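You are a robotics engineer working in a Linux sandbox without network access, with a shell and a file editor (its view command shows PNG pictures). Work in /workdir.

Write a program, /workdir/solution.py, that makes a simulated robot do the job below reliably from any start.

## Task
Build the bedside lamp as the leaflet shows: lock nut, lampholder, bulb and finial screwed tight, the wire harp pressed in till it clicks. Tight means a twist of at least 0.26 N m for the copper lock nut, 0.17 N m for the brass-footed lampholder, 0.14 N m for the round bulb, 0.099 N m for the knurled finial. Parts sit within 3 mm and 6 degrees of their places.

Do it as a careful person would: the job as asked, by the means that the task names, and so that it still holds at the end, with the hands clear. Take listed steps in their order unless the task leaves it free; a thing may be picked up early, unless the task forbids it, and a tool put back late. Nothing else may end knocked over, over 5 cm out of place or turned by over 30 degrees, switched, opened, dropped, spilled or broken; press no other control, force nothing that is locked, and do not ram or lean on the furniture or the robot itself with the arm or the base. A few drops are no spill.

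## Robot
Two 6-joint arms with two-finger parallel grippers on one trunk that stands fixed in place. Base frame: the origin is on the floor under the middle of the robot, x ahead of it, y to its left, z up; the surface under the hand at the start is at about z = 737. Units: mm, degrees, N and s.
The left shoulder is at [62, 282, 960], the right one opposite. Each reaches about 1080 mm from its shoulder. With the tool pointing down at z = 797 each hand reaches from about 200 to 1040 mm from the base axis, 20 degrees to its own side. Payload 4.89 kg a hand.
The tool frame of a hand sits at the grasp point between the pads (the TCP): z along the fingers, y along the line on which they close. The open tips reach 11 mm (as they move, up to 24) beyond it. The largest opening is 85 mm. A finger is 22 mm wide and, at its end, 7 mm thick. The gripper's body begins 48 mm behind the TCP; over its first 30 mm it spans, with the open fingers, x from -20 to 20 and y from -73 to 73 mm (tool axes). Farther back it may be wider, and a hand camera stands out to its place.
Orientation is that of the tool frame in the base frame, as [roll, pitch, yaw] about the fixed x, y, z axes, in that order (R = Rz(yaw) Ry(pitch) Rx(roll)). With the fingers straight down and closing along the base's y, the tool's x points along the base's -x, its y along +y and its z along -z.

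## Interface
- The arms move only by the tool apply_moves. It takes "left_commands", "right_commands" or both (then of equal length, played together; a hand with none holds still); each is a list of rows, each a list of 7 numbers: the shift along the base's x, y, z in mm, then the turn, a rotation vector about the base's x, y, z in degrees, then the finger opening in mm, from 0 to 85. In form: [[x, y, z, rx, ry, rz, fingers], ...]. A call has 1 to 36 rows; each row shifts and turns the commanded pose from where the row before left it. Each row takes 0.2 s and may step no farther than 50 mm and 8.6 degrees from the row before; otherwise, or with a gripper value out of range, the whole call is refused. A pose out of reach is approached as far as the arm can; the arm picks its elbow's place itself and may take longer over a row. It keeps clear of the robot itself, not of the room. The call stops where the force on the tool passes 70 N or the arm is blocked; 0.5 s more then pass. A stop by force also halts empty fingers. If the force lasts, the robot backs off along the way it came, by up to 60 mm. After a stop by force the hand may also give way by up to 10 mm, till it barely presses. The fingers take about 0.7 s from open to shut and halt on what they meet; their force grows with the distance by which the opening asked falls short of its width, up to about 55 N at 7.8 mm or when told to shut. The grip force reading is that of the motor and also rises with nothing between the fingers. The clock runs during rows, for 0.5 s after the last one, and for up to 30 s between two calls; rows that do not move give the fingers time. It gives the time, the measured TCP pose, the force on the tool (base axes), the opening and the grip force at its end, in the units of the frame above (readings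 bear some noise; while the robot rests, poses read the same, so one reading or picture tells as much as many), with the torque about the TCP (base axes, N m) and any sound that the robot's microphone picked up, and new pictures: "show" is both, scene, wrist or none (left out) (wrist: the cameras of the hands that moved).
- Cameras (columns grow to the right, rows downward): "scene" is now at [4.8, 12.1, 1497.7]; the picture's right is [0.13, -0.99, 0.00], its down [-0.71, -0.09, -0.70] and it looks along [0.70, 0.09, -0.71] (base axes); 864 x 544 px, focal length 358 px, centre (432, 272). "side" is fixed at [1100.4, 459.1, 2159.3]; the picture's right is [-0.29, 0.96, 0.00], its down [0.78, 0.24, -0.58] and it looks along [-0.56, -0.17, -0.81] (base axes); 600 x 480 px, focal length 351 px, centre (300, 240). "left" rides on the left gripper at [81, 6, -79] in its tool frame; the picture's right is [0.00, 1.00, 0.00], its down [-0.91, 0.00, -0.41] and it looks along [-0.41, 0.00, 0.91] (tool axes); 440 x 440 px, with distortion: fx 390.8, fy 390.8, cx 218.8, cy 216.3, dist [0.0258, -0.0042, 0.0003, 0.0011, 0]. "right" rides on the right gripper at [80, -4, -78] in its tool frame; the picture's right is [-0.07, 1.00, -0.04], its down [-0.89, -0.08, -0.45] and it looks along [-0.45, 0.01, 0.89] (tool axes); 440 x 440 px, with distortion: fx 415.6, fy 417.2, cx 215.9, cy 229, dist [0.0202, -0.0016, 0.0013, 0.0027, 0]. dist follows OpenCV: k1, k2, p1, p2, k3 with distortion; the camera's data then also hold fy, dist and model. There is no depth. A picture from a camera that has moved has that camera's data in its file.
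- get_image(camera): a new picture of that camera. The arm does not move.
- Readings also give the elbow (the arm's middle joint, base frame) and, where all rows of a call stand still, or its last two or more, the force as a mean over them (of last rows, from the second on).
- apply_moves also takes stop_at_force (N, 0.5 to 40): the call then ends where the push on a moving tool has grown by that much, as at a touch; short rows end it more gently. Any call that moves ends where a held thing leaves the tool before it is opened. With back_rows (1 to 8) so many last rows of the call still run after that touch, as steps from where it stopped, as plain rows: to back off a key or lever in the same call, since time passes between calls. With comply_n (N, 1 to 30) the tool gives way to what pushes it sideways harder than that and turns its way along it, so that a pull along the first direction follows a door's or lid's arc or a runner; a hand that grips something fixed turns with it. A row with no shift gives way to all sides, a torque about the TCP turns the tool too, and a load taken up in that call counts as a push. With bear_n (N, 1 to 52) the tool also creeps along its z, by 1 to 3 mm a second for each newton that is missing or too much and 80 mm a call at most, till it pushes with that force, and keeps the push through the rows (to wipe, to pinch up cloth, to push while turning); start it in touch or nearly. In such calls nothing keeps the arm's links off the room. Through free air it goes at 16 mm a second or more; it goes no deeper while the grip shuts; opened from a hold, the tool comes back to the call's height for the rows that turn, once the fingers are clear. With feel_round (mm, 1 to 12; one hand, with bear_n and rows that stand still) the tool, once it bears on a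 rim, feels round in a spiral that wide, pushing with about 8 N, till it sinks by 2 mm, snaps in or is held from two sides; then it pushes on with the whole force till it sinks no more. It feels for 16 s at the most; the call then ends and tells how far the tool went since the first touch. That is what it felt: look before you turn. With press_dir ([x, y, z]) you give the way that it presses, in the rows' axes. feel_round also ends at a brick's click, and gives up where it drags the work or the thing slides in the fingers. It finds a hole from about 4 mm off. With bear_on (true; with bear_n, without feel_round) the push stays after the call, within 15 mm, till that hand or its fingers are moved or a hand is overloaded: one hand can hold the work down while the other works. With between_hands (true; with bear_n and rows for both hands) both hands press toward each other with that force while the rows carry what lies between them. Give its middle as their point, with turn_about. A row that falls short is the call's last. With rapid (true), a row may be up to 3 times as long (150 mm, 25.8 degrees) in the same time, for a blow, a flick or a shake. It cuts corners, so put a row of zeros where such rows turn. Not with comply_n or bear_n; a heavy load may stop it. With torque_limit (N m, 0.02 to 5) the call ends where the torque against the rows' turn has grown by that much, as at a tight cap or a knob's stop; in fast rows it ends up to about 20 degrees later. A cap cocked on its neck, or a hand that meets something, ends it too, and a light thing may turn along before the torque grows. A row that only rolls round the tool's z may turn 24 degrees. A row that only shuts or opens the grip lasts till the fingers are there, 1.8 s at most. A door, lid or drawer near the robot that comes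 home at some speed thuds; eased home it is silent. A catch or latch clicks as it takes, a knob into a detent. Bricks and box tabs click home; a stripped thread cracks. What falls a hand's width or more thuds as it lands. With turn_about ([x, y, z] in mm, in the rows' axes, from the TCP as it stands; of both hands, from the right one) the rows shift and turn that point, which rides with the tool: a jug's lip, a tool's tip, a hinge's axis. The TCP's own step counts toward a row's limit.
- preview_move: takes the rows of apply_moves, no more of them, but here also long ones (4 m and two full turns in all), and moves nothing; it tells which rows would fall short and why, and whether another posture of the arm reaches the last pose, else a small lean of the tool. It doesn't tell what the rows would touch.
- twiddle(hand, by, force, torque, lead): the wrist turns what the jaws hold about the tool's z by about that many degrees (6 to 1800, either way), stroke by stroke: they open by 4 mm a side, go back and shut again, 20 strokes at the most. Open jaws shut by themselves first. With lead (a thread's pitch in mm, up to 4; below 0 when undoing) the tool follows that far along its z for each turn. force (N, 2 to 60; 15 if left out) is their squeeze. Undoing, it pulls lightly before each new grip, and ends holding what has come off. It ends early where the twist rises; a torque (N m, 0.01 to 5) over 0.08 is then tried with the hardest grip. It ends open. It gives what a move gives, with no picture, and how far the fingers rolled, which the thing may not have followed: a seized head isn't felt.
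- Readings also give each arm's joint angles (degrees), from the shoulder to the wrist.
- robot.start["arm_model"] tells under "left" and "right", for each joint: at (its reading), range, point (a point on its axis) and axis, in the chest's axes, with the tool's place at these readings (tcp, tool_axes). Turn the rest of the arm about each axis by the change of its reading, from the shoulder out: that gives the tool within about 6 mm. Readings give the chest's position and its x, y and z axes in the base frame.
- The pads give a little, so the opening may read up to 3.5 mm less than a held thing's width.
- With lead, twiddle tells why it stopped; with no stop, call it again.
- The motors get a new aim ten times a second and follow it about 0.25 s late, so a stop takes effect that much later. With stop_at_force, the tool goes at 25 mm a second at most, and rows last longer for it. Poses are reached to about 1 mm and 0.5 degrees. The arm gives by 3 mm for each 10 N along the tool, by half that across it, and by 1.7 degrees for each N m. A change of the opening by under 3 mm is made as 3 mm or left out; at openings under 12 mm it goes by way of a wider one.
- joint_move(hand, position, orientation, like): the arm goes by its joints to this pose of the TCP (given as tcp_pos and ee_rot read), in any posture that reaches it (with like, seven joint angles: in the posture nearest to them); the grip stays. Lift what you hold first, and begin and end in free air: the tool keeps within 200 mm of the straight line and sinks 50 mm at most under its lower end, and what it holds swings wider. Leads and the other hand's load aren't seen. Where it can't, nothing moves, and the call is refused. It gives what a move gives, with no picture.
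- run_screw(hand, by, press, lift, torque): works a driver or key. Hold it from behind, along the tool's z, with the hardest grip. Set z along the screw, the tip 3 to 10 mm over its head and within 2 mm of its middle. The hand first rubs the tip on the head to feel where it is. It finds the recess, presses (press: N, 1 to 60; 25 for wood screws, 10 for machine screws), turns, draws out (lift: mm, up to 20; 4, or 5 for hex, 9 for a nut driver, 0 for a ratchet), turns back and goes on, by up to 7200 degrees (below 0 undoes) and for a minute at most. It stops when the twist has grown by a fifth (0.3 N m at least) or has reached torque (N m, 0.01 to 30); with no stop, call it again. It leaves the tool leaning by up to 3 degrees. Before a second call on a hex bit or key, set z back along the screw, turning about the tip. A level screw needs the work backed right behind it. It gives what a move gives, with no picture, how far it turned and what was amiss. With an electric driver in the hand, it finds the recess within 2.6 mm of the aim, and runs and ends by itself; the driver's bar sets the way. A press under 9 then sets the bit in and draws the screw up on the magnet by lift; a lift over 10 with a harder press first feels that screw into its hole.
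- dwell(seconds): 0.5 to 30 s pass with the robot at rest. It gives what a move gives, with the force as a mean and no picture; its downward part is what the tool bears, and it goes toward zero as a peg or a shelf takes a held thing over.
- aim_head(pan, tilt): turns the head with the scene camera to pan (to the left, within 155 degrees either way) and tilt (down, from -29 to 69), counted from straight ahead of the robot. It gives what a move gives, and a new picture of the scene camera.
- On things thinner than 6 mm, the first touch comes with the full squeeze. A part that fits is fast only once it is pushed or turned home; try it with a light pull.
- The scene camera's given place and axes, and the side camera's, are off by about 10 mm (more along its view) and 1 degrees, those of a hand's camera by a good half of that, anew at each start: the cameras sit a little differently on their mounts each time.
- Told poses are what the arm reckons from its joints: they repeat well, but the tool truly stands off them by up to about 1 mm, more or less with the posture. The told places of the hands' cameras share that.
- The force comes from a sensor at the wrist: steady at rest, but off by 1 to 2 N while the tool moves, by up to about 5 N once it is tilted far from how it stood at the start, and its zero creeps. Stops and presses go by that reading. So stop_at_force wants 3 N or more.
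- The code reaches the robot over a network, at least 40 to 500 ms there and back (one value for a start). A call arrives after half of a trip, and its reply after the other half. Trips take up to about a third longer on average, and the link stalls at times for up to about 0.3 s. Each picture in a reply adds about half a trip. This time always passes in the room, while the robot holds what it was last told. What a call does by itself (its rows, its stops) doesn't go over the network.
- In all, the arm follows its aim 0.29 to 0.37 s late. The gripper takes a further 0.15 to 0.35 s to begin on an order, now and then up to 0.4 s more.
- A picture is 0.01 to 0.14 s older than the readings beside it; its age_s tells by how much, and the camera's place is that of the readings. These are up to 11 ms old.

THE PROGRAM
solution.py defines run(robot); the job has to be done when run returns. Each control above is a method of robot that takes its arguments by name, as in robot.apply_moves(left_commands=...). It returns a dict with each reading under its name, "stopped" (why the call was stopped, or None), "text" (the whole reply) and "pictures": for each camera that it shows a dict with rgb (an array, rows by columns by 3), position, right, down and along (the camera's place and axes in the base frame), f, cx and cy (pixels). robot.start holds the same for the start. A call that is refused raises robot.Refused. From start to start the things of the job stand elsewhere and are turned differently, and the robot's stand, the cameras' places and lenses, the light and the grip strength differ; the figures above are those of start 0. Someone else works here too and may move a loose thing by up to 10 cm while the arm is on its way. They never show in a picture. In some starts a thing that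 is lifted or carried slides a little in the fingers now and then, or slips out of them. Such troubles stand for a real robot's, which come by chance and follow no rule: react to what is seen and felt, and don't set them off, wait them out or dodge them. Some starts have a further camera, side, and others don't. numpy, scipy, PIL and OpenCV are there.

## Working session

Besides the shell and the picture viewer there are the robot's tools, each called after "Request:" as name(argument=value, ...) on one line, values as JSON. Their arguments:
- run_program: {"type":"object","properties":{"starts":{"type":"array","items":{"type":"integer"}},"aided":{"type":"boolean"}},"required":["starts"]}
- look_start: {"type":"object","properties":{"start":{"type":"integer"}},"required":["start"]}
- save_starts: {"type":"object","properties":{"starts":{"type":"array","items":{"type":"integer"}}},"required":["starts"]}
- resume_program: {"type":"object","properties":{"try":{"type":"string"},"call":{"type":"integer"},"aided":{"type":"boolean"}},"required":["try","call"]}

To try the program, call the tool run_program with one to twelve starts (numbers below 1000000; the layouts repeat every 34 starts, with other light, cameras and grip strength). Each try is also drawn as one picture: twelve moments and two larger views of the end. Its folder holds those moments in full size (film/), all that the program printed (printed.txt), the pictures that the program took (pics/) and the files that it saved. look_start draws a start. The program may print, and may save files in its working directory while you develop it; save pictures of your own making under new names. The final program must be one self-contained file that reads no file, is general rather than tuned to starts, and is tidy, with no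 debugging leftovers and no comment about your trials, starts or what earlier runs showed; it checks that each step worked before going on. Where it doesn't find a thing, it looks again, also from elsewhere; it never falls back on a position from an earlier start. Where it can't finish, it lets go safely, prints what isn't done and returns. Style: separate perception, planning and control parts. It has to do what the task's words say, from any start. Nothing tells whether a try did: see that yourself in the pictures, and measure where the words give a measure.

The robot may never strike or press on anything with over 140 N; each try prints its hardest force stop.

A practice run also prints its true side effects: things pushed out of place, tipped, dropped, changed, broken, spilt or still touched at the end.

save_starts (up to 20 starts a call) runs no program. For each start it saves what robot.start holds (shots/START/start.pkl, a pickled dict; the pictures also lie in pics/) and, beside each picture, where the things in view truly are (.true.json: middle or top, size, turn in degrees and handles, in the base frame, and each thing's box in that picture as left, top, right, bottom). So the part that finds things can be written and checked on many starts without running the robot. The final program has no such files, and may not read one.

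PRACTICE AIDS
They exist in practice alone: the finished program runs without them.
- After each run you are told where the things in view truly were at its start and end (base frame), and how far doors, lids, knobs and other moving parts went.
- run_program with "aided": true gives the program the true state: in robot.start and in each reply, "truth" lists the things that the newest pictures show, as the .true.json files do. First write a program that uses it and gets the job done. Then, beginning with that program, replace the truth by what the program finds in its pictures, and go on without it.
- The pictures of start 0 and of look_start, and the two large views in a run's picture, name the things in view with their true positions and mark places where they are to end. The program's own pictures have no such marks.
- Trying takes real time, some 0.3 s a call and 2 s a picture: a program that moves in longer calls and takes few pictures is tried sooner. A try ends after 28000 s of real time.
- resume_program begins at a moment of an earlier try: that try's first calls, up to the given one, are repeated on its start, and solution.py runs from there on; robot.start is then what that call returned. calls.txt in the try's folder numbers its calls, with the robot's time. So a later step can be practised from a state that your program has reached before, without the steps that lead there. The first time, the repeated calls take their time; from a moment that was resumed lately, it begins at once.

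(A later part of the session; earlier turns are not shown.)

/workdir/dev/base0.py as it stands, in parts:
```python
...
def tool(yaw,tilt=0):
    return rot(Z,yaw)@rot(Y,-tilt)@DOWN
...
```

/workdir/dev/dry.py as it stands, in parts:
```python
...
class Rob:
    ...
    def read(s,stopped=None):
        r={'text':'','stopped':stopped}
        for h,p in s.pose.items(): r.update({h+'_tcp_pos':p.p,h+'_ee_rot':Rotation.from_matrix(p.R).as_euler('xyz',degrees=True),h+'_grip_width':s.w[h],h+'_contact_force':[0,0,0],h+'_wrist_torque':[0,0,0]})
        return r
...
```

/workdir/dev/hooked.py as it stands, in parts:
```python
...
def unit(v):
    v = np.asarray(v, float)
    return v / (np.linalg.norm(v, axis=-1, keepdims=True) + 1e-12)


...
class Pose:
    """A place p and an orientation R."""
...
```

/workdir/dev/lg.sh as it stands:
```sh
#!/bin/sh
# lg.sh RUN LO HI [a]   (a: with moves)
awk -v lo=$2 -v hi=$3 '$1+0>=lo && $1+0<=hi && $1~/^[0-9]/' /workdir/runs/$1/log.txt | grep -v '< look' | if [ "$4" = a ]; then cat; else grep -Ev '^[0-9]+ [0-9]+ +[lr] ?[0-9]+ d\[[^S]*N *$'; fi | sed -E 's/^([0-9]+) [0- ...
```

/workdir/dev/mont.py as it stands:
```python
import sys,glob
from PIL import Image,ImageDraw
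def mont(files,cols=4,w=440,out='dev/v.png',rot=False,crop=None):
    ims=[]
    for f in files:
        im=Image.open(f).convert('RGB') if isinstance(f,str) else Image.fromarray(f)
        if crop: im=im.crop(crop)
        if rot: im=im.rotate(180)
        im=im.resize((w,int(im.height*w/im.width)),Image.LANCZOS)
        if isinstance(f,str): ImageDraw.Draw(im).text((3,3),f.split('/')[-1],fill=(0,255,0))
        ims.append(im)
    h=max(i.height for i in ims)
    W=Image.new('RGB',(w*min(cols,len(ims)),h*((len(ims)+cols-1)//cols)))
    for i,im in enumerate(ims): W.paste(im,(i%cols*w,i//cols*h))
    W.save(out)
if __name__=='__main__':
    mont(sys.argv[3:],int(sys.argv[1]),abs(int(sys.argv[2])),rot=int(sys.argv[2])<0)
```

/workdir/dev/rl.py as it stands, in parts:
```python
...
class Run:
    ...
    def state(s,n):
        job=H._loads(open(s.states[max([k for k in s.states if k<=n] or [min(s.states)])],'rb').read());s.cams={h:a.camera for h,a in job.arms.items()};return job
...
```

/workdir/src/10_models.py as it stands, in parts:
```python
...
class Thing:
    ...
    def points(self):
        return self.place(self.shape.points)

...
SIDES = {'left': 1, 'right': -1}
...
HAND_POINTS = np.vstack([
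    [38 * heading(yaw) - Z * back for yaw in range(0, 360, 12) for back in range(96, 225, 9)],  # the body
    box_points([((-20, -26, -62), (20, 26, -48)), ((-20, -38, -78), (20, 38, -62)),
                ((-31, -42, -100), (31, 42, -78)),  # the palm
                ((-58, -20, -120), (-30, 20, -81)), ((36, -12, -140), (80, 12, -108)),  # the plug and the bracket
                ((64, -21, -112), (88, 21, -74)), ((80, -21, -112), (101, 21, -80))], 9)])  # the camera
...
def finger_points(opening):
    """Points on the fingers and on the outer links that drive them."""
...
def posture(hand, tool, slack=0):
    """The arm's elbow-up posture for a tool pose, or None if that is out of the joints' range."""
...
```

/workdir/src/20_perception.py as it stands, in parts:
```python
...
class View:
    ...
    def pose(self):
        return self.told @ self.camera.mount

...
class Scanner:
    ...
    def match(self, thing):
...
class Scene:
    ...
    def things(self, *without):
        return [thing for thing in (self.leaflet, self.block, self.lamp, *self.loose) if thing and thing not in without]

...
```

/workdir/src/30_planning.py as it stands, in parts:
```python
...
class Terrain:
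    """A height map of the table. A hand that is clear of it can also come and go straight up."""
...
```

```bash
cd /workdir; cat src/40_control.py
```

```text
# ======================================================================================
# Control
# ======================================================================================

TOUCH = 4  # the push at which a careful move stops
START_TURN = 100  # by how much a part is turned on to its thread before it is let go
SPIRAL = [np.zeros(3)] + [heading(yaw) * radius for radius, count in ((1.6, 6), (3.2, 10))
                          for yaw in np.arange(count) * 360 / count]


class Snag(Exception):
    """Something did not go as planned; the job looks again and retries."""


class Bump(Snag):
    """An arm ran into something unforeseen."""


class Arm:
    """One arm with its gripper and its camera."""

    MOST_ROWS = 36

    def __init__(self, robot, readings, hand):
        self.robot, self.readings, self.hand = robot, readings, hand
        self.camera = Camera()
        self.aim = self.pose  # the pose asked for; the tool stands off it by what it presses with
        self.fingers = WIDE_OPEN  # the opening asked for
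        self.grasp = None  # how it holds what it carries
        self.zero = np.zeros(3)  # what the force read while the tool last touched nothing

    def _read(self, name):
        return np.array(self.readings[f'{self.hand}_{name}'], float)

    @property
    def pose(self):
        return Pose(self._read('tcp_pos'), Rotation.from_euler('xyz', self._read('ee_rot'), degrees=True).as_matrix())

    @property
    def opening(self):
        return float(np.clip(self._read('grip_width'), 0, WIDE_OPEN))

    @property
    def force(self):
        return self._read('contact_force') - self.zero

    @property
    def twist(self):
        return self._read('wrist_torque')[2]

    @property
    def load(self):
        """What it carries, in the base frame."""
        return self.grasp and self.grasp.held.at(self.pose @ self.grasp.held.pose)

    @property
    def catch(self):
        """Whether the harp's catch was last heard to be 'shut' or 'open'; None before it is first pressed."""
        return self.readings.get('catch')

    @catch.setter
    def catch(self, state):
        self.readings['catch'] = state

    def listen(self):
        for sound in re.findall(r'snap|click|pop', ' '.join(re.findall(r'heard.*', self.readings['text']))):
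            self.catch = self.catch and ('open' if sound == 'pop' else 'shut')

    def look(self):
        picture = self.robot.get_image(camera=self.hand)['pictures'][self.hand]
        return View(picture, self.camera, self.pose, self.opening, self.load)

    def play(self, path, **limits):
        """Steps through the poses, a row each; tells whether one of the limits stopped it."""
        for chunk in itertools.batched(path, self.MOST_ROWS):
            rows = []
            for pose in chunk:
                step = np.round(np.r_[pose.p - self.aim.p, turn_vector(pose.R @ self.aim.R.T), self.fingers], 1)
                self.aim = Pose(self.aim.p + step[:3], turn(step[3:6]) @ self.aim.R)
                rows.append(step.tolist())
            try:
                self.readings.update(self.robot.apply_moves(**{f'{self.hand}_commands': rows}, **limits))
                self.listen()
                reason = self.readings['stopped'] or ('out of reach' in self.readings['text'] and 'out of reach')
            except self.robot.Refused as refusal:
                reason = f'a move was refused ({refusal})'
            if reason:
                self.aim = self.pose
                if 'asked' in reason and limits:
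                    return True
                raise (Bump if 'its limit' in reason or 'blocked' in reason else Snag)(reason)
        return False

    def rest(self):
        """Stands still for a moment, for steady readings."""
        self.play([self.aim] * 3)

    def tare(self):
        """Takes the present force as that of a free tool."""
        self.rest()
        self.zero = self._read('contact_force')

    def set_fingers(self, opening):
        self.fingers = float(np.clip(opening, 0, WIDE_OPEN))
        self.play([self.aim])

    @property
    def empty(self):
        return self.opening < self.fingers + 1.4

    def holds(self, grasp):
        return not self.empty and (grasp.nudges or abs(self.opening - grasp.width) < 2.5 + 0.06 * grasp.width)

    def follow(self, legs, pace=1.0):
        """Runs along the legs through free air, easing into and out of each."""
        path = []
        for leg in legs:
            count = int(np.ceil(leg.steps((25 if leg.plumb else 42) * pace, 8 * pace)))
            speeds = np.r_[0.3, 0.7, np.ones(max(count - 2, 0)), 0.7, 0.3, 0]
            path += [leg.at(share) for share in np.cumsum(speeds) / speeds.sum()]
        self.play(path)
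        if length(self.pose.p - self.aim.p) > 8:
            self.aim = self.pose
            raise Snag('the arm fell short of a pose')
        self.settle(path[-1])

    def settle(self, goal):
        """Makes a short move through free air, and corrects it if the tool ends off the goal."""
        for _ in range(2):
            leg = Leg(self.aim, goal)
            if leg.steps(0.2, 0.2) > 1:
                self.play([*map(leg.at, np.linspace(0, 1, int(leg.steps(6, 4)) + 2)[1:]), goal])
            if Leg(self.pose, goal).steps(1.1, 1.0) < 1:
                break
            self.aim = self.pose

    def shift(self, way):
        """Moves the aim, whether or not the tool is free to follow."""
        self.play([self.aim.shifted(way * share) for share in (*np.linspace(0, 1, int(length(way) / 4) + 2)[1:], 1, 1)])

    def feel(self, goal, slowly=4, force=TOUCH):
        """Moves straight to the goal, the last stretch slowly; tells whether it touched something first."""
        leg = Leg(self.aim, goal)
        distance = max(length(goal.p - leg.start.p), 0.1)
        marks = np.r_[np.arange(0, distance - slowly, 4.5), np.arange(max(distance - slowly, 0), distance, 1), distance]
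        return self.play([*map(leg.at, marks[1:] / distance), goal], stop_at_force=force)

    def give(self, force):
        """The shift of the aim that adds this force to what the tool exerts, by the arm's springiness."""
        axis = self.pose.axis
        return 0.17 * (force + axis * (axis @ force))

    def ease(self):
        """Yields to what the hand holds till next to no force is left."""
        for _ in range(5):
            if length(self.force) < 1.8:
                break
            self.shift(1.1 * self.give(self.force))

    def roll(self, angle, rate, pitch=0.0, aside=0.0, **limits):
        """Turns clockwise, seen from above, by at most `rate` a row, sinking by the pitch for each turn.

        The axis is the tool's own, or lies so far aside along the pads.
        """
        start = self.aim
        return self.play([start.turned(turn(-Z * done), start(X * aside)).shifted(-Z * pitch * done / 360)
                          for done in np.linspace(0, angle, int(abs(angle) / rate) + 2)[1:]], **limits)

    @property
    def wound(self):
        return wound(self.hand, self.pose)

    def close_on(self, grasp):
        """Comes down on a part from where it hovers and grips it."""
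        self.settle(Pose(np.r_[grasp.tool.p[:2], self.aim.p[2]], grasp.tool.R))
        if self.feel(grasp.tool):
            short = self.pose.p[2] - grasp.tool.p[2]
            self.shift(Z * 2)
            if short > 2.5:
                raise Snag(f'the hand met something above the {grasp.thing.kind.name}')
        else:
            self.settle(grasp.tool)
        self.set_fingers(grasp.width - grasp.thing.kind.squeeze)
        if not grasp.nudges and not self.holds(grasp):
            self.set_fingers(grasp.opening)
            raise Snag(f'the fingers did not close on the {grasp.thing.kind.name}')
        self.grasp = grasp

    def let_go(self):
        """Opens the fingers; if one of them is under the part, draws them back so that the hand is free to rise."""
        grasp, self.grasp = self.grasp, None
        self.set_fingers(grasp.opening)
        slant = abs(self.pose.R[2, 1])
        if slant > 0.25:
            self.settle(self.aim.shifted(-self.pose.axis * 40 * slant))


def enter(arm, mouth, depth):
    """Feeds the held part in by this depth from the pose at which it meets its counterpart, feeling round if it must."""
    arm.tare()
    for offset in SPIRAL:
        tool = arm.grasp.tool_for(mouth.shifted(offset))
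        arm.settle(tool.shifted(Z * 3))
        if not arm.feel(tool.shifted(-Z * depth), slowly=depth + 3) or arm.pose.p[2] < tool.p[2] - 0.7 * depth:
            return
        if arm.pose.p[2] > tool.p[2] + 2.5:
            mouth = mouth.shifted(Z * 1.5)
        arm.shift(Z * 3)
    raise Snag(f'the {arm.grasp.held.kind.name} does not go in')


def lower(arm, height):
    """Lowers the held part to this height, yielding where it binds; tells whether it came to rest."""
    stalls = 0
    while stalls < 7:
        before = arm.pose.p[2]
        if not arm.feel(arm.aim.shifted(Z * (height - 2.5 - arm.load.pose.p[2])), slowly=7):
            return False
        stalls += arm.pose.p[2] > before - 3
        if arm.load.pose.p[2] < height + 2 + min(stalls, 2):
            break
        arm.shift(-Z)
        binding = level(arm.force)
        arm.shift(Z + arm.give(binding) + 0.4 * unit(binding))
    return True


def press_till_click(arm, depth, most=58):
    """Presses straight down, ever harder, till the harp's catch shuts; by this depth and force at the most."""
    arm.catch, lowest = 'open', arm.pose.p[2] - depth
    for _ in range(25):
        if arm.catch == 'shut' or arm.force[2] > most or arm.pose.p[2] < lowest:
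            break
        arm.shift(arm.give(-Z * 5 + 0.6 * level(arm.force) * (arm.force[2] > 3)))
    arm.shift(arm.give(arm.force))
    if arm.catch != 'shut':
        raise Snag('the harp did not click')


def keep_harp_in(arm):
    """If the harp has popped out under the part that the fingers grip, presses it home again."""
    if arm.catch == 'open' and not arm.empty:
        press_till_click(arm, 8)


def loosen(arm, grasp):
    """Opens the fingers just enough to turn round a part on the lamp."""
    keep_harp_in(arm)
    arm.set_fingers(grasp.width + 7)


def resists_pull(arm):
    """Whether the held part is fast on the lamp, by a light pull."""
    keep_harp_in(arm)
    arm.ease()
    for _ in range(2):
        arm.shift(Z * 1.3)
        if arm.force[2] < -2.2 or arm.catch == 'open':
            arm.ease()
            keep_harp_in(arm)
            return True
    return False


def start_thread(arm, mouth, thread):
    """Sets the held part on its thread and turns it under a light, straight push, till it holds."""
    for offset in SPIRAL[:7]:
        tool = arm.grasp.tool_for(mouth.shifted(offset))
        arm.settle(tool.shifted(Z * 4))
        arm.tare()
        if not arm.feel(tool.shifted(-Z * 8), slowly=12):
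            break
        aside = level(arm.load.pose.p - arm.pose.p) @ arm.pose.R[:, 0]
        for _ in range(4):
            arm.shift(arm.give(arm.force - Z * 3))
            arm.roll(START_TURN / 4, 8, thread.pitch, aside)
        if resists_pull(arm):
            return
        arm.shift(Z * 2)
        arm.roll(-START_TURN, 8)
    raise Snag(f'the thread does not take the {arm.grasp.held.kind.name}')


def centre_by_touch(arm, grasp):
    """Closes on a part of the lamp from two sides in turn, and each time yields till the lamp stands free."""
    for angle in (90, 0):
        loosen(arm, grasp)
        arm.roll(angle - ROLL_LIMIT - arm.wound, 23)
        arm.tare()
        arm.set_fingers(grasp.width - 4)
        arm.rest()
        arm.ease()


def tighten(arm, grasp, thread):
    """Turns a seated part on in small steps till it is well tight; returns the twist that two steps in a row reached.

    The hand leans on the lamp meanwhile, so that the foot stays put, and leaves off if the pads slide down.
    No torque limit is used here, as the wrist turns back a little after such a stop.
    """
    loosen(arm, grasp)
    arm.roll(min(0, ROLL_LIMIT - 110 - arm.wound), 23)
    arm.rest()
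    free, height, twists, reached = arm.twist, arm.pose.p[2], [0], 0
    arm.set_fingers(grasp.width - (6 if grasp.thing.kind.rolls else WIDE_OPEN))
    arm.shift(-Z * thread.lean)
    while reached < 1.4 * thread.tight + 0.12 and len(twists) * thread.nudge < (100 if reached > 0.06 else 30):
        arm.roll(thread.nudge, 4)
        twists.append(arm.twist - free)
        reached = max(reached, min(twists[-2:]))
        if arm.pose.p[2] < height - 2.3:
            break
    arm.shift(Z * thread.lean)
    return reached


def screw_down(arm, grasp, thread, expected):
    """Screws a part down stroke by stroke, slowly from two thirds of the expected turn on; returns the twist reached.

    If the pads slip before that is well over what is asked, a smaller margin will do after each new grip.
    """
    centre_by_touch(arm, grasp)
    turned, reached, margin = 0, 0, 1.3
    for _ in range(int(expected / (2 * ROLL_LIMIT)) + 12):
        loosen(arm, grasp)
        arm.roll(-ROLL_LIMIT - arm.wound, 23)
        arm.set_fingers(grasp.width - 4)
        if not arm.holds(grasp):
            raise Snag(f'the {grasp.thing.kind.name} is not between the fingers')
        pitch = thread.pitch * (turned < expected)
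        quick = np.clip(0.67 * expected - turned, 0, 2 * ROLL_LIMIT)
        seated = any(arm.roll(angle, rate, pitch, torque_limit=0.08)
                     for angle, rate in ((quick, 23), (2 * ROLL_LIMIT - quick, 8)) if angle > 1)
        turned += arm.wound + ROLL_LIMIT
        twist = tighten(arm, grasp, thread) if seated else 0
        reached = max(reached, twist)
        if reached > margin * thread.tight and twist > 0.06:
            keep_harp_in(arm)
            return reached
        margin = max(margin - 0.1 * (twist > 0.06), 1.03)
    raise Snag(f'the {grasp.thing.kind.name} does not get tight')
```

```bash
cd /workdir; export W=165; echo 47; dev/lg.sh 028_start47 702 712 a | head -14; echo 60; dev/lg.sh 028_start60 510 517 a| tail -4; dev/lg.sh 028_start60 690 730 | head -24; echo 61; dev/lg.sh 028_start61 103 111 a; dev/lg.sh 028_start61 274 278 a | tail -4; echo 63; dev/lg.sh 028_start63 108 114 a
```

```text
47
702 l 3 d[0 0 1.3 0 0 0] g11.6 -> [666.5 159.9 1038.4] F[0.2 0.1 -2.3] Tz-0.03 w16.4 34.3N 
703 l 3 d[0 -0.1 -1.1 0 0 0] g11.6 -> [666.5 159.9 1038.4] F[-0.3 -0.1 0.3] Tz-0.03 w16.4 34.4N 
703 TEST forced pop
704 l 3 d[0 0 1 0 0 0] g11.6 -> [666.5 159.9 1038.4] F[-0.3 0.1 -2.7] Tz-0.02 w16.4 33.8N 
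705 l 3 d[0 0 1 0 0 0] g11.6 -> [666.6 159.9 1038.5] F[-0.6 -0.2 -5.5] Tz-0.03 w16.4 34.0N 
706 l 3 d[-0.2 -0.1 -2.3 0 0 0] g11.6 -> [666.3 159.8 1038.4] F[0.9 0.3 -0.1] Tz-0.02 w16.4 34.4N 
706 < resists_pull True
706 < start_thread None
707 l 1 d[0 0 0 0 0 0] g27.6 -> [666.4 159.8 1038.4] F[0.4 0 0.4] Tz-0.02 w27.3 0.0N 
708 l 7 d[0 0 45 0 0 0] g27.6 -> [665.6 159.6 1083.1] F[0.6 0.1 0] Tz-0.03 w27.3 0.1N 
709 < find_on_lamp 0.37 over seat 6.5 finial mid[666.5 159.7 1032.8] tilt0.1 dir25 ERR[0.5 -0.3 1.8] Ttilt0 Tyaw-121.0
709 > screw_home 
710 l 1 d[0 0 0 0 0 0] g47.5 -> [665.6 159.6 1083.1] F[0.4 0.1 -0.1] Tz-0.03 w47.2 0.0N 
711 l 6 d[0.4 -0.2 -2.5 0.7 -0.4 -16.9] g47.5 -> [666.6 159.5 1080.6] F[0.6 0.2 0.1] Tz0.00 w47.2 0.0N 
60
516 l 1 d[0 0 0 0 0 0] g0.0 -> [686 -129.6 765.8] F[0.4 1.2 7.3] Tz0.13 w31.5 50.9N 
517 l 7 d[0 0 45 0 0 0] g0.0 -> [684.5 -127.1 800.7] F[-1.5 0.4 -2.6] Tz0.11 w31.5 50.7N 
517 !!SNAG in build the arm fell short of a pose
517 > put_back 
690 < find_on_lamp 0.57 over seat -0.1 lampholder mid[753.8 146.4 942.1] tilt0.1 dir30 ERR[-0.2 -0.6 0.1] Ttilt0 Tyaw-24.0
690 > build =========== bulb
690 < plan_part left bulb tool [779.3 -142.1 763.3] ax[43.8 3.3 -36.8] yaw-175.7 lean57 cost1 held[-41.1 0 39.5] goal None
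690 > take left bulb tool [779.3 -142.1 763.3] ax[43.8 3.3 -36.8] yaw-175.7 lean57 cost1 held[-41.1 0 39.5]
693 < track bulb backing 0.53 hue 0.68 moved[0 0.2 0.5] turned[-0 0.4 -0.9]
693 < sight_resting bulb mid[801.5 -140.4 759.2] tilt106.7 dir-177 ERR[-0.5 -0.4 0.2] Ttilt107 Tyaw141.0
697 > put_on 
701 < track bulb backing 0.60 hue 0.97 moved[6.6 -0.3 -3.3] turned[-0 0 -0]
701 < locate_held backing 0.41 moved[1.4 0.4 6.5] turned[-0 -0 -0]
701 < sight_load bulb mid[743.3 206.5 1022.2] tilt0.2 dir-45 ERR[-2.7 -3.5 -10.8] Ttilt5 Tyaw71.0
701 < track foot backing 0.70 hue 0.96 moved[-0.2 0.4 -0.3] turned[0 0 0]
701 < locate_lamp 0.70 moved[-0.2 0.4 -0.3] foot mid[754.1 146.8 848.5] tilt0.0 dir30 ERR[0.1 -0.2 17.5] Ttilt0 Tyaw45.0
705 < track bulb backing 0.60 hue 0.98 moved[5.4 -0.8 -9.9] turned[-0.1 0.4 -0.1]
705 < locate_held backing 0.42 moved[-0.1 0.1 0.1] turned[-0 -0 -0]
705 < sight_load bulb mid[746.8 211.9 1023.9] tilt0.2 dir-45 ERR[-3.2 -3.1 -11.1] Ttilt6 Tyaw71.0
705 < track foot backing 0.48 hue 0.83 moved[-0.1 -0 -0.2] turned[0 0 0]
705 < locate_lamp 0.48 moved[-0.1 -0 -0.2] foot mid[753.9 146.8 848.3] tilt0.0 dir30 ERR[-0.1 -0.2 17.3] Ttilt0 Tyaw45.0
706 > enter [753.9 146.8 963.5] ax[0 0 57.3] yaw-44.9
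709 < enter at [-0.6 -0.3 -5.5]
710 < lower False over -2.1
711 !!SNAG in put_on the bulb has not met its thread
711 > put_back 
713 > set_down 
716 < track bulb backing 0.45 hue 0.43 moved[3.7 -0.7 -7.1] turned[-5.4 1.6 -6.5]
61
103 l 2 d[-0.3 0.4 0 0 0 0] g20.5 -> [834.7 83.3 967.1] F[-0.2 -0.1 0] Tz-0.03 w20.8 0.0N 
104 l15 d[0 0 -45 0 0 0] g20.5 stop4 -> [834.5 83.7 921.7] F[0 0.2 0.2] Tz-0.02 w20.8 0.0N 
105 l 1 d[0 0 0 0 0 0] g0.0 -> [834.5 83.6 921.7] F[0 0.5 0.4] Tz0.00 w9.2 51.0N 
106 l 5 d[0 0 9 0 0 0] g0.0 -> [834.9 83.8 926] F[-0.1 -0.2 -14.1] Tz-0.02 w9.2 50.3N 
107 l28 d[-104.9 -16.2 0 0 0 0] g0.0 stop12 -> [812 81.4 938.6] F[2.8 0.9 -5.1] Tz-0.03 w9.2 50.8N STOP:row 8 (left touch
108 l 7 d[0 0 -16.9 0 0 0] g0.0 -> [814.9 82.5 937.2] F[9.2 4.5 20.6] Tz-0.01 w9.2 50.5N 
109 l 1 d[0 0 0 0 0 0] g20.5 -> [816.2 82.9 937.4] F[0.5 -0.1 -0.3] Tz-0.01 w20.8 0.1N 
110 l 7 d[0 0 45 0 0 0] g20.5 -> [810.4 80.7 966.8] F[-0.1 0.2 -0.2] Tz-0.01 w20.8 0.0N 
111 l 2 d[1.6 0.7 -0.1 0.3 0.1 -0.1] g20.5 -> [812 81.9 967.2] F[0 0.3 -0.2] Tz-0.03 w20.8 0.0N 
111 !!SNAG in slide_lamp the lamp met something on its way
111 > check_lamp 
277 l 1 d[0 0 0 0 0 0] g0.0 -> [945.6 88.5 769.9] F[0.9 0.4 0.2] Tz-0.09 w22.8 51.2N 
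278 l 7 d[0 0 45 0 0 0] g0.0 -> [943.7 89.2 805.3] F[0.8 0.4 -1.6] Tz-0.09 w22.8 51.2N 
278 !!SNAG in build the arm fell short of a pose
278 > put_back 
63
108 l 1 d[0 0 0 0 0 0] g0.0 -> [868.6 48.4 932.6] F[-0.8 -0.6 0] Tz0.05 w10.0 46.1N 
109 l 5 d[0 0 9 0 0 0] g0.0 -> [869.4 48.4 936.7] F[-0.8 0 -13.5] Tz0.02 w10.0 45.4N 
110 l36 d[-139.4 26 0 0 0 0] g0.0 stop12 -> [833.2 56 949.5] F[2.4 -0.1 -2.5] Tz0.06 w10.0 45.4N STOP:row 11 (left touch
111 l 7 d[0 0 -16.9 0 0 0] g0.0 -> [836.2 55.4 948] F[9.5 -1.7 21.9] Tz0.08 w10.0 46.1N 
112 l 1 d[0 0 0 0 0 0] g21.1 -> [836.7 54.9 947.8] F[-0.9 0.3 0.1] Tz0.03 w21.6 0.1N 
113 l 7 d[0 0 45 0 0 0] g21.1 -> [832.1 55.4 978.2] F[-0.5 -0.1 0.3] Tz0.01 w21.6 0.1N 
114 l 2 d[1.1 0.6 -0.6 0.1 0.2 0] g21.1 -> [833.2 56.6 977.1] F[-0.8 0 0.3] Tz0.03 w21.6 0.1N 
114 !!SNAG in slide_lamp the lamp met something on its way
114 > check_lamp 
```

```bash
cd /workdir; export W=165; dev/lg.sh 028_start60 514 520 a | grep -v SNAG; dev/lg.sh 028_start61 274 281 a | grep -v SNAG; grep -h "fell short" runs/0*/log.txt | wc -l; sed -n 278,280p runs/028_start61/calls.txt | cut -c1-250
```

```text
514 l15 d[0 0 -44.6 0 0 0] g42.7 stop4 -> [687 -128 766.6] F[-1.7 0.8 0.6] Tz0.15 w42.9 0.0N 
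515 l 2 d[-1.4 0.4 -5.6 0.2 0.5 -0.2] g42.7 -> [686.2 -128.8 765.2] F[-1.7 0.3 -0.2] Tz0.14 w42.9 0.0N 
516 l 1 d[0 0 0 0 0 0] g0.0 -> [686 -129.6 765.8] F[0.4 1.2 7.3] Tz0.13 w31.5 50.9N 
517 l 7 d[0 0 45 0 0 0] g0.0 -> [684.5 -127.1 800.7] F[-1.5 0.4 -2.6] Tz0.11 w31.5 50.7N 
517 > put_back 
518 l 3 d[0 0 0 0 0 0] g0.0 -> [684.5 -127.1 800.6] F[-2 0.3 -2.6] Tz0.12 w31.5 50.6N 
518 > set_down 
519 l22 d[-35 -32.7 -8.9 0.1 -0.6 40.3] g0.0 -> [649.4 -159.8 791.6] F[-0.9 0.6 -0.4] Tz0.06 w31.5 50.9N 
520 < track lampholder backing 0.78 hue 0.92 moved[-2.3 -0 3.3] turned[-0.2 -0.9 0.2]
520 < locate_held backing 0.80 moved[-2.4 -0 3.8] turned[-0.1 0.3 0.2]
520 < sight_load lampholder mid[648.5 -177.2 775.5] tilt89.6 dir87 ERR[0.5 -0.2 0.5] Ttilt90 Tyaw-4.0
274 l 2 d[0.1 0.6 0 0 0 0] g32.9 -> [944.9 88.5 811.6] F[0.6 0.6 -0.7] Tz-0.09 w32.8 0.0N 
275 l15 d[0 0 -44.9 0 0 0] g32.9 stop4 -> [946.6 88.9 773] F[1.4 0.3 -0.8] Tz-0.14 w32.8 0.0N 
276 l 3 d[-1.7 0.2 -6.2 0.2 0.4 -0.4] g32.9 -> [946.1 89.2 770.5] F[1.7 0.3 -1] Tz-0.16 w32.8 0.0N 
277 l 1 d[0 0 0 0 0 0] g0.0 -> [945.6 88.5 769.9] F[0.9 0.4 0.2] Tz-0.09 w22.8 51.2N 
278 l 7 d[0 0 45 0 0 0] g0.0 -> [943.7 89.2 805.3] F[0.8 0.4 -1.6] Tz-0.09 w22.8 51.2N 
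278 > put_back 
279 l 3 d[0 0 0 0 0 0] g0.0 -> [943.8 89.2 805.3] F[1.1 0.1 -1.6] Tz-0.10 w22.8 51.1N 
279 > set_down 
280 l32 d[-301.9 230 -7.5 0.3 -0.2 100.2] g0.0 -> [641.7 319.2 798.1] F[0.1 -0.7 -1.5] Tz0.05 w22.8 50.9N 
281 < track nut backing 0.51 hue 0.57 moved[1.6 0.7 1.1] turned[-0.1 -7.7 0.2]
281 < locate_held backing 0.65 moved[2.6 0 2] turned[-0 -0.2 0]
281 < sight_load nut mid[648.7 325.1 772.8] tilt0.4 dir100 ERR[-0.3 0.1 -0.2] Ttilt0 Tyaw25.0
5
278 650.0 s apply_moves
279 651.3 s apply_moves
280 659.1 s apply_moves
```

```bash
cd /workdir; export W=165; dev/lg.sh 028_start60 505 514 | grep "> take"; dev/lg.sh 028_start61 268 275 | grep "> take"; cat > dev/short.py <<'E'
"""calls in which the tool ended off the commanded pose with no force"""
import glob,re,numpy as np
for d in sorted(glob.glob('/workdir/runs/02[3-9]*')+glob.glob('/workdir/runs/0[3-9]*')):
    cmd={};take='';last=-9
    try: L=open(d+'/log.txt').read().splitlines()
    except: continue
    for line in L:
        if '> take' in line or '> enter' in line or '> set_down' in line or '> screw' in line or '> sweep' in line: take=line.split('>')[1][:90]
        m=re.match(r'(\d+) \d+ +([lr]) ?(\d+) d\[(.*?)\] g\S+ (.*?)-> \[(.*?)\] F\[(.*?)\]',line)
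        if not m: continue
        n,h,k,dd,opt,p,F=m.groups(); dd=np.array(dd.split(),float)[:3]; p=np.array(p.split(),float); F=np.array(F.split(),float)
        if h not in cmd or 'STOP' in line: cmd[h]=p; continue
        cmd[h]=cmd[h]+dd; off=p-cmd[h]
        if np.linalg.norm(off)>2.6+0.5*np.linalg.norm(F):
            if int(n)>last+3: print(d[-11:],n,h,'off',off.round(1),'F',F,'at',p,take)
            last=int(n)
E
python3 dev/short.py | cut -c1-200 | head -40
```

```text
509 > take left lampholder tool [685 -128.2 760.6] ax[-22.6 -23.8 -46.9] yaw-133.5 lean55 cost9 held[25.1 0 31.3]
269 > take left nut tool [944.8 88.5 766.7] ax[20.3 -35.1 -40.5] yaw120.0 lean45 cost31 held[12.4 0 25.2]
023_start53 294 l off [-1.2 -0.1  3.1] F [-0.4 -0.4 -1.1] at [802.2  92.3 979.2]  enter [876.4 59.2 929.1] ax[0 0 57.3] yaw-15.0
023_start53 304 l off [-0.8 -0.5  3. ] F [0.4 0.  0.1] at [784.  149.1 980.7]  take left ring tool [763.1 156.5 775.2] ax[27.7 -7.4 -49.6] yaw165.0 lean30 cost38 held[1
023_start53 665 r off [ 1.9 -0.2  9.7] F [ 3.6  1.  -2.9] at [ 647.  -213.4  811.4]  set_down 
023_start53 671 r off [4.5 1.2 8.2] F [ 3.3  0.9 -2.9] at [ 649.6 -212.   809.9]  set_down 
023_start53 677 r off [4.  0.6 8.7] F [ 3.7  0.9 -2.2] at [ 649.1 -212.6  810.4]  set_down 
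025_start48 369 l off [ 0.6 -0.4 -4.8] F [ 0.3 -0.6  2.4] at [744.3 253.8 932.6]  screw_down 
025_start48 665 r off [-2.3 -3.5 -2.7] F [ 2.9  0.8 -0.7] at [ 705.8  277.2 1209.5]  take right harp tool [907.2 -36.2 880.3] ax[30.6 35.6 -32.9] yaw-130.7 lean56 cost7 held[
025_start51 408 l off [ 0.3  0.1 -4.9] F [-0.5 -0.2  1.1] at [733.8  91.9 916.5]  screw_down 
025_start51 446 l off [-0.2 -0.3 -4.5] F [-1.1  0.2  0.6] at [733.3  92.  917.1]  screw_down 
025_start51 484 l off [ 0.3  0.  -4.6] F [-0.8  0.4  0.6] at [733.4  91.9 917.1]  screw_down 
025_start51 522 l off [ 0.8 -0.4 -5.5] F [-0.4  0.3  0. ] at [733.9  91.  916.3]  screw_down 
025_start51 560 l off [ 0.2  0.1 -4.9] F [-0.3 -0.6  0.6] at [732.6  90.1 916.8]  screw_down 
025_start51 597 l off [-0.2  0.  -5.1] F [ 0.9 -2.3 -2. ] at [732.6  90.1 916.4]  screw_down 
025_start51 668 l off [-0.1  0.2 -4.3] F [-0.4  0.1  0.4] at [731.7  89.2 917.1]  screw_down 
025_start51 706 l off [-0.2 -0.3 -5.3] F [-0.2  0.1  0.9] at [731.8  89.3 916.2]  screw_down 
025_start51 744 l off [ 0.9  0.4 -4.7] F [-0.4  0.   0.8] at [732.3  88.4 917. ]  screw_down 
025_start51 781 l off [ 0.4 -0.4 -5.6] F [ 2.  -1.  -2.7] at [731.2  87.7 915.8]  screw_down 
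025_start51 820 l off [ 0.4 -0.1 -4.3] F [-0.1  0.3  0.5] at [731.4  87.5 916.8]  screw_down 
025_start51 858 l off [ 0.4  0.8 -5.1] F [-0.3 -0.2  0.8] at [731.6  88.5 916.1]  screw_down 
025_start51 895 l off [-0.8 -0.1 -4.8] F [ 3.  -0.8 -2.1] at [731.4  89.  916.8]  screw_down 
026_start48 407 l off [ 0.4 -0.1 -4.6] F [-0.5 -0.8  1. ] at [744.  254.5 933.3]  screw_down 
026_start51 369 l off [ 0.  -0.2 -4.3] F [-0.1 -0.4  0.6] at [733.   90.6 917.6]  screw_down 
028_start48 516 l off [ 0.5  0.2 -4.5] F [-0.6 -0.2  1.6] at [680.4 158.9 933.8]  screw_down 
028_start60 514 l off [ 1.4 -0.4  5.6] F [-1.7  0.8  0.6] at [ 687.  -128.   766.6]  take left lampholder tool [685 -128.2 760.6] ax[-22.6 -23.8 -46.9] yaw-133.5 lean55 cost9
028_start61 108 l off [ 2.9  1.1 15.5] F [ 9.2  4.5 20.6] at [814.9  82.5 937.2]  take left foot tool [834.5 83.4 921.9] ax[0 0 -57.3] yaw165.0 lean0 cost0 held[0 0 181.9]
028_start61 275 l off [ 1.7 -0.2  6.2] F [ 1.4  0.3 -0.8] at [946.6  88.9 773. ]  take left nut tool [944.8 88.5 766.7] ax[20.3 -35.1 -40.5] yaw120.0 lean45 cost31 held[12
028_start63 111 l off [ 3.  -0.6 15.4] F [ 9.5 -1.7 21.9] at [836.2  55.4 948. ]  take left foot tool [869.4 48.3 933.6] ax[9.6 -2.6 -56.4] yaw165.0 lean10 cost0 held[31.6
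028_start63 405 l off [ 0.   0.2 -4.1] F [-0.4 -0.2  0.4] at [732.   73.7 934.9]  screw_down 
```

```bash
cd /workdir; grep -n "def _P\|def _pose\|ax\[" dev/hooks.py | head -3; cat > dev/t3.py <<'E'
from rl import *
for run,n,p,ax,yaw in (('028_start60',509,(685,-128.2,760.6),(-22.6,-23.8,-46.9),-133.5),('028_start61',269,(944.8,88.5,766.7),(20.3,-35.1,-40.5),120)):
    R=Run(run); job=R.state(n); sc=job.scene
    l=[l for l in R.looks if n<=l['n']<=n+6][0]; tool=Pose(np.array(p,float),l['tool'].R)
    st=posture('left',tool); print(run,'table',sc.table,'joints',st.joints,'\nlinks',st.links.round(0).tolist())
    T=Terrain(sc); print('lamp',sc.lamp.pose.p)
    body=tool(HAND_POINTS); print('body low',body[:,2].min()-sc.table,HAND_POINTS[body[:,2].argmin()],'fingers',tool(finger_points(35))[:,2].min()-sc.table)
    for th in sc.things():
        d=cdist(st.links,th.points).min(); b=cdist(body,th.points).min()
        if d<110 or b<30: print('  ',th.kind.name,round(d),cdist(st.links,th.points).min(1).argmin(),round(b))
E
dev/py dev/t3.py; grep -h "side eff\|pushed\|touch" runs/028_start6[01]/printed.txt | head
```

```text
028_start60 table 734.0343811566089 joints [ 34.33  58.3   61.38 125.33  98.03  56.41] 
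links [[359.0, 216.0, 1183.0], [415.0, 178.0, 1144.0], [471.0, 139.0, 1106.0], [527.0, 101.0, 1067.0], [584.0, 62.0, 1028.0], [640.0, 24.0, 989.0], [602.0, -31.0, 989.0], [552.0, -78.0, 988.0], [605.0, -115.0, 994.0], [644.0, -144.0, 1014.0]]
lamp [753.9  146.56 733.78]
body low 70.32621105334351 [ 20.  26. -48.] fingers 2.0724595107427604Traceback (most recent call last):
  File "/workdir/dev/t3.py", line 5, in <module>
    st=posture('left',tool); print(run,'table',sc.table,'joints',st.joints,'\nlinks',st.links.round(0).tolist())
                                                                 ^^^^^^^^^
AttributeError: 'NoneType' object has no attribute 'joints'
```

```bash
cd /workdir; sed -i "s/if n<=l\['n'\]<=n+6\]\[0\]/if n<=l['n']<=n+6][-1]/; s/posture('left',tool)/posture('left',tool,30)/" dev/t3.py; dev/py dev/t3.py
```

```text
028_start60 table 734.0343811566089 joints [ 22.75  64.32  49.98 100.41  57.55  65.12] 
links [[413.0, 272.0, 1144.0], [479.0, 244.0, 1112.0], [545.0, 217.0, 1080.0], [611.0, 189.0, 1047.0], [677.0, 161.0, 1015.0], [743.0, 134.0, 983.0], [717.0, 72.0, 983.0], [677.0, 16.0, 986.0], [736.0, -9.0, 971.0], [786.0, -21.0, 971.0]]
lamp [753.9  146.56 733.78]
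body low 54.37615643377035 [-20.  26. -48.] fingers 1.5217906000766561
   foot 57 5 130
028_start61 table 740.7101765863565 joints [  3.51  69.3   55.18 153.71  53.85 -46.4 ] 
links [[457.0, 396.0, 1110.0], [521.0, 392.0, 1066.0], [586.0, 388.0, 1022.0], [650.0, 384.0, 977.0], [715.0, 380.0, 933.0], [779.0, 376.0, 888.0], [775.0, 309.0, 888.0], [758.0, 243.0, 881.0], [815.0, 239.0, 913.0], [853.0, 246.0, 948.0]]
lamp [729.53  67.7  740.13]
body low 10.668003783463405 [101.  21. -80.] fingers 2.0691478701733104
   shade 57 5 75
   bulb 105 7 94
```

```bash
cd /workdir; cat > dev/links.py <<'E'
from rl import *
out=[]
for d in sorted(glob.glob('/workdir/runs/02[3-9]*')+glob.glob('/workdir/runs/0[3-9]*')):
    try: R=Run(d.split('/')[-1]); R.state(100)
    except Exception as e: continue
    take=None
    for line in open(d+'/log.txt'):
        m=re.match(r'(\d+) \d+ +> take (\w+) (\w+) tool \[(.*?)\]',line)
        if m: take=m.groups()
        m=re.match(r'(\d+) \d+ +([lr]) ?(\d+) d\[(.*?)\] g\S+ stop4 -> \[(.*?)\] F\[(.*?)\]',line)
        if m and take:
            n=int(m.group(1)); p=np.array(m.group(5).split(),float); want=np.array(take[3].split(),float)
            l=[l for l in R.looks if l['n']<n and l['hand']==take[1]][-1]
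            try: sc=R.state(n).scene
            except Exception: continue
            st=posture(take[1],Pose(p,l['tool'].R),30)
            for th in sc.things():
                if th.kind.name in ('foot','shade','harp','leaflet') and th.kind.name!=take[2]:
                    D=cdist(st.links,th.points); k=D.min(1).argmin(); v=th.points[D[k].argmin()]-st.links[k]
                    side=unit(st.links[5]-st.links[6]); o=np.cross(side,Z)*SIDES[take[1]]
                    if D.min()<78: out.append((k,D.min(),f'{R.name} {n} {th.kind.name} out/side/up {np.round([v@o,v@side,v[2]])} short {p[2]-want[2]:.1f}'))
            take=None
for k,dd,s in sorted(out): print(k,round(dd),s)
E
dev/py dev/links.py 2>&1 | tail -50
```

```text
3 73 026_start47 618 foot out/side/up [  2. -70. -21.] short -0.3
3 75 026_start47 609 foot out/side/up [  1. -72. -21.] short -0.4
4 71 023_start55 1037 foot out/side/up [ -9.  68. -21.] short 0.1
4 72 023_start55 958 foot out/side/up [-29.  29. -59.] short 0.0
4 73 025_start52 834 foot out/side/up [ 14.  67. -25.] short 0.1
4 75 026_start57 673 foot out/side/up [-22.  70. -15.] short -0.3
4 77 028_start62 521 foot out/side/up [-15. -28. -70.] short 0.0
5 62 028_start60 514 foot out/side/up [  3.  12. -61.] short 6.0
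5 63 025_start50 454 foot out/side/up [43. 38. 25.] short 0.7
5 63 028_start61 275 shade out/side/up [ -0.  -0. -63.] short 6.3
5 65 026_start56 506 shade out/side/up [  7.   1. -64.] short 0.8
5 71 025_start49 856 foot out/side/up [  8.  68. -19.] short 0.7
5 73 028_start64 754 foot out/side/up [-13.  69. -20.] short -0.4
5 74 026_start51 661 foot out/side/up [-14.  70. -20.] short -0.2
5 78 028_start62 176 foot out/side/up [ 72.   6. -29.] short 0.0
6 57 025_start45 390 foot out/side/up [ -2.   9. -56.] short -0.1
6 65 028_start47 184 foot out/side/up [-60. -16. -18.] short -0.2
6 66 026_start47 174 foot out/side/up [-61. -17. -18.] short 0.5
7 63 026_start56 506 foot out/side/up [-20. -59.   2.] short 0.8
7 63 026_start59 283 foot out/side/up [ 21. -59.  -3.] short 0.0
7 64 028_start48 803 foot out/side/up [-63. -10. -11.] short -0.3
7 70 028_start47 629 foot out/side/up [-67.   7. -19.] short -0.2
7 72 026_start48 223 foot out/side/up [ 22. -66. -17.] short 0.9
7 72 025_start48 165 foot out/side/up [ 21. -67. -16.] short 0.6
7 74 025_start52 203 foot out/side/up [-12.  -3. -73.] short -0.1
7 75 023_start55 984 foot out/side/up [-66.   4. -35.] short 0.3
7 76 026_start54 207 foot out/side/up [-44. -62.  -0.] short 0.0
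7 76 025_start51 1150 foot out/side/up [ 10. -72. -20.] short 0.2
7 77 026_start51 646 foot out/side/up [ 12. -74. -19.] short -0.2
7 77 025_start54 250 foot out/side/up [-44. -64.  -1.] short 1.2
8 71 026_start58 398 foot out/side/up [ 32. -56. -31.] short 0.1
9 53 028_start61 134 foot out/side/up [-19.  25. -43.] short 0.2
9 67 026_start53 496 harp out/side/up [ 55.  22. -33.] short 0.4
9 77 025_start50 590 foot out/side/up [ 11. -73. -21.] short -0.1
```

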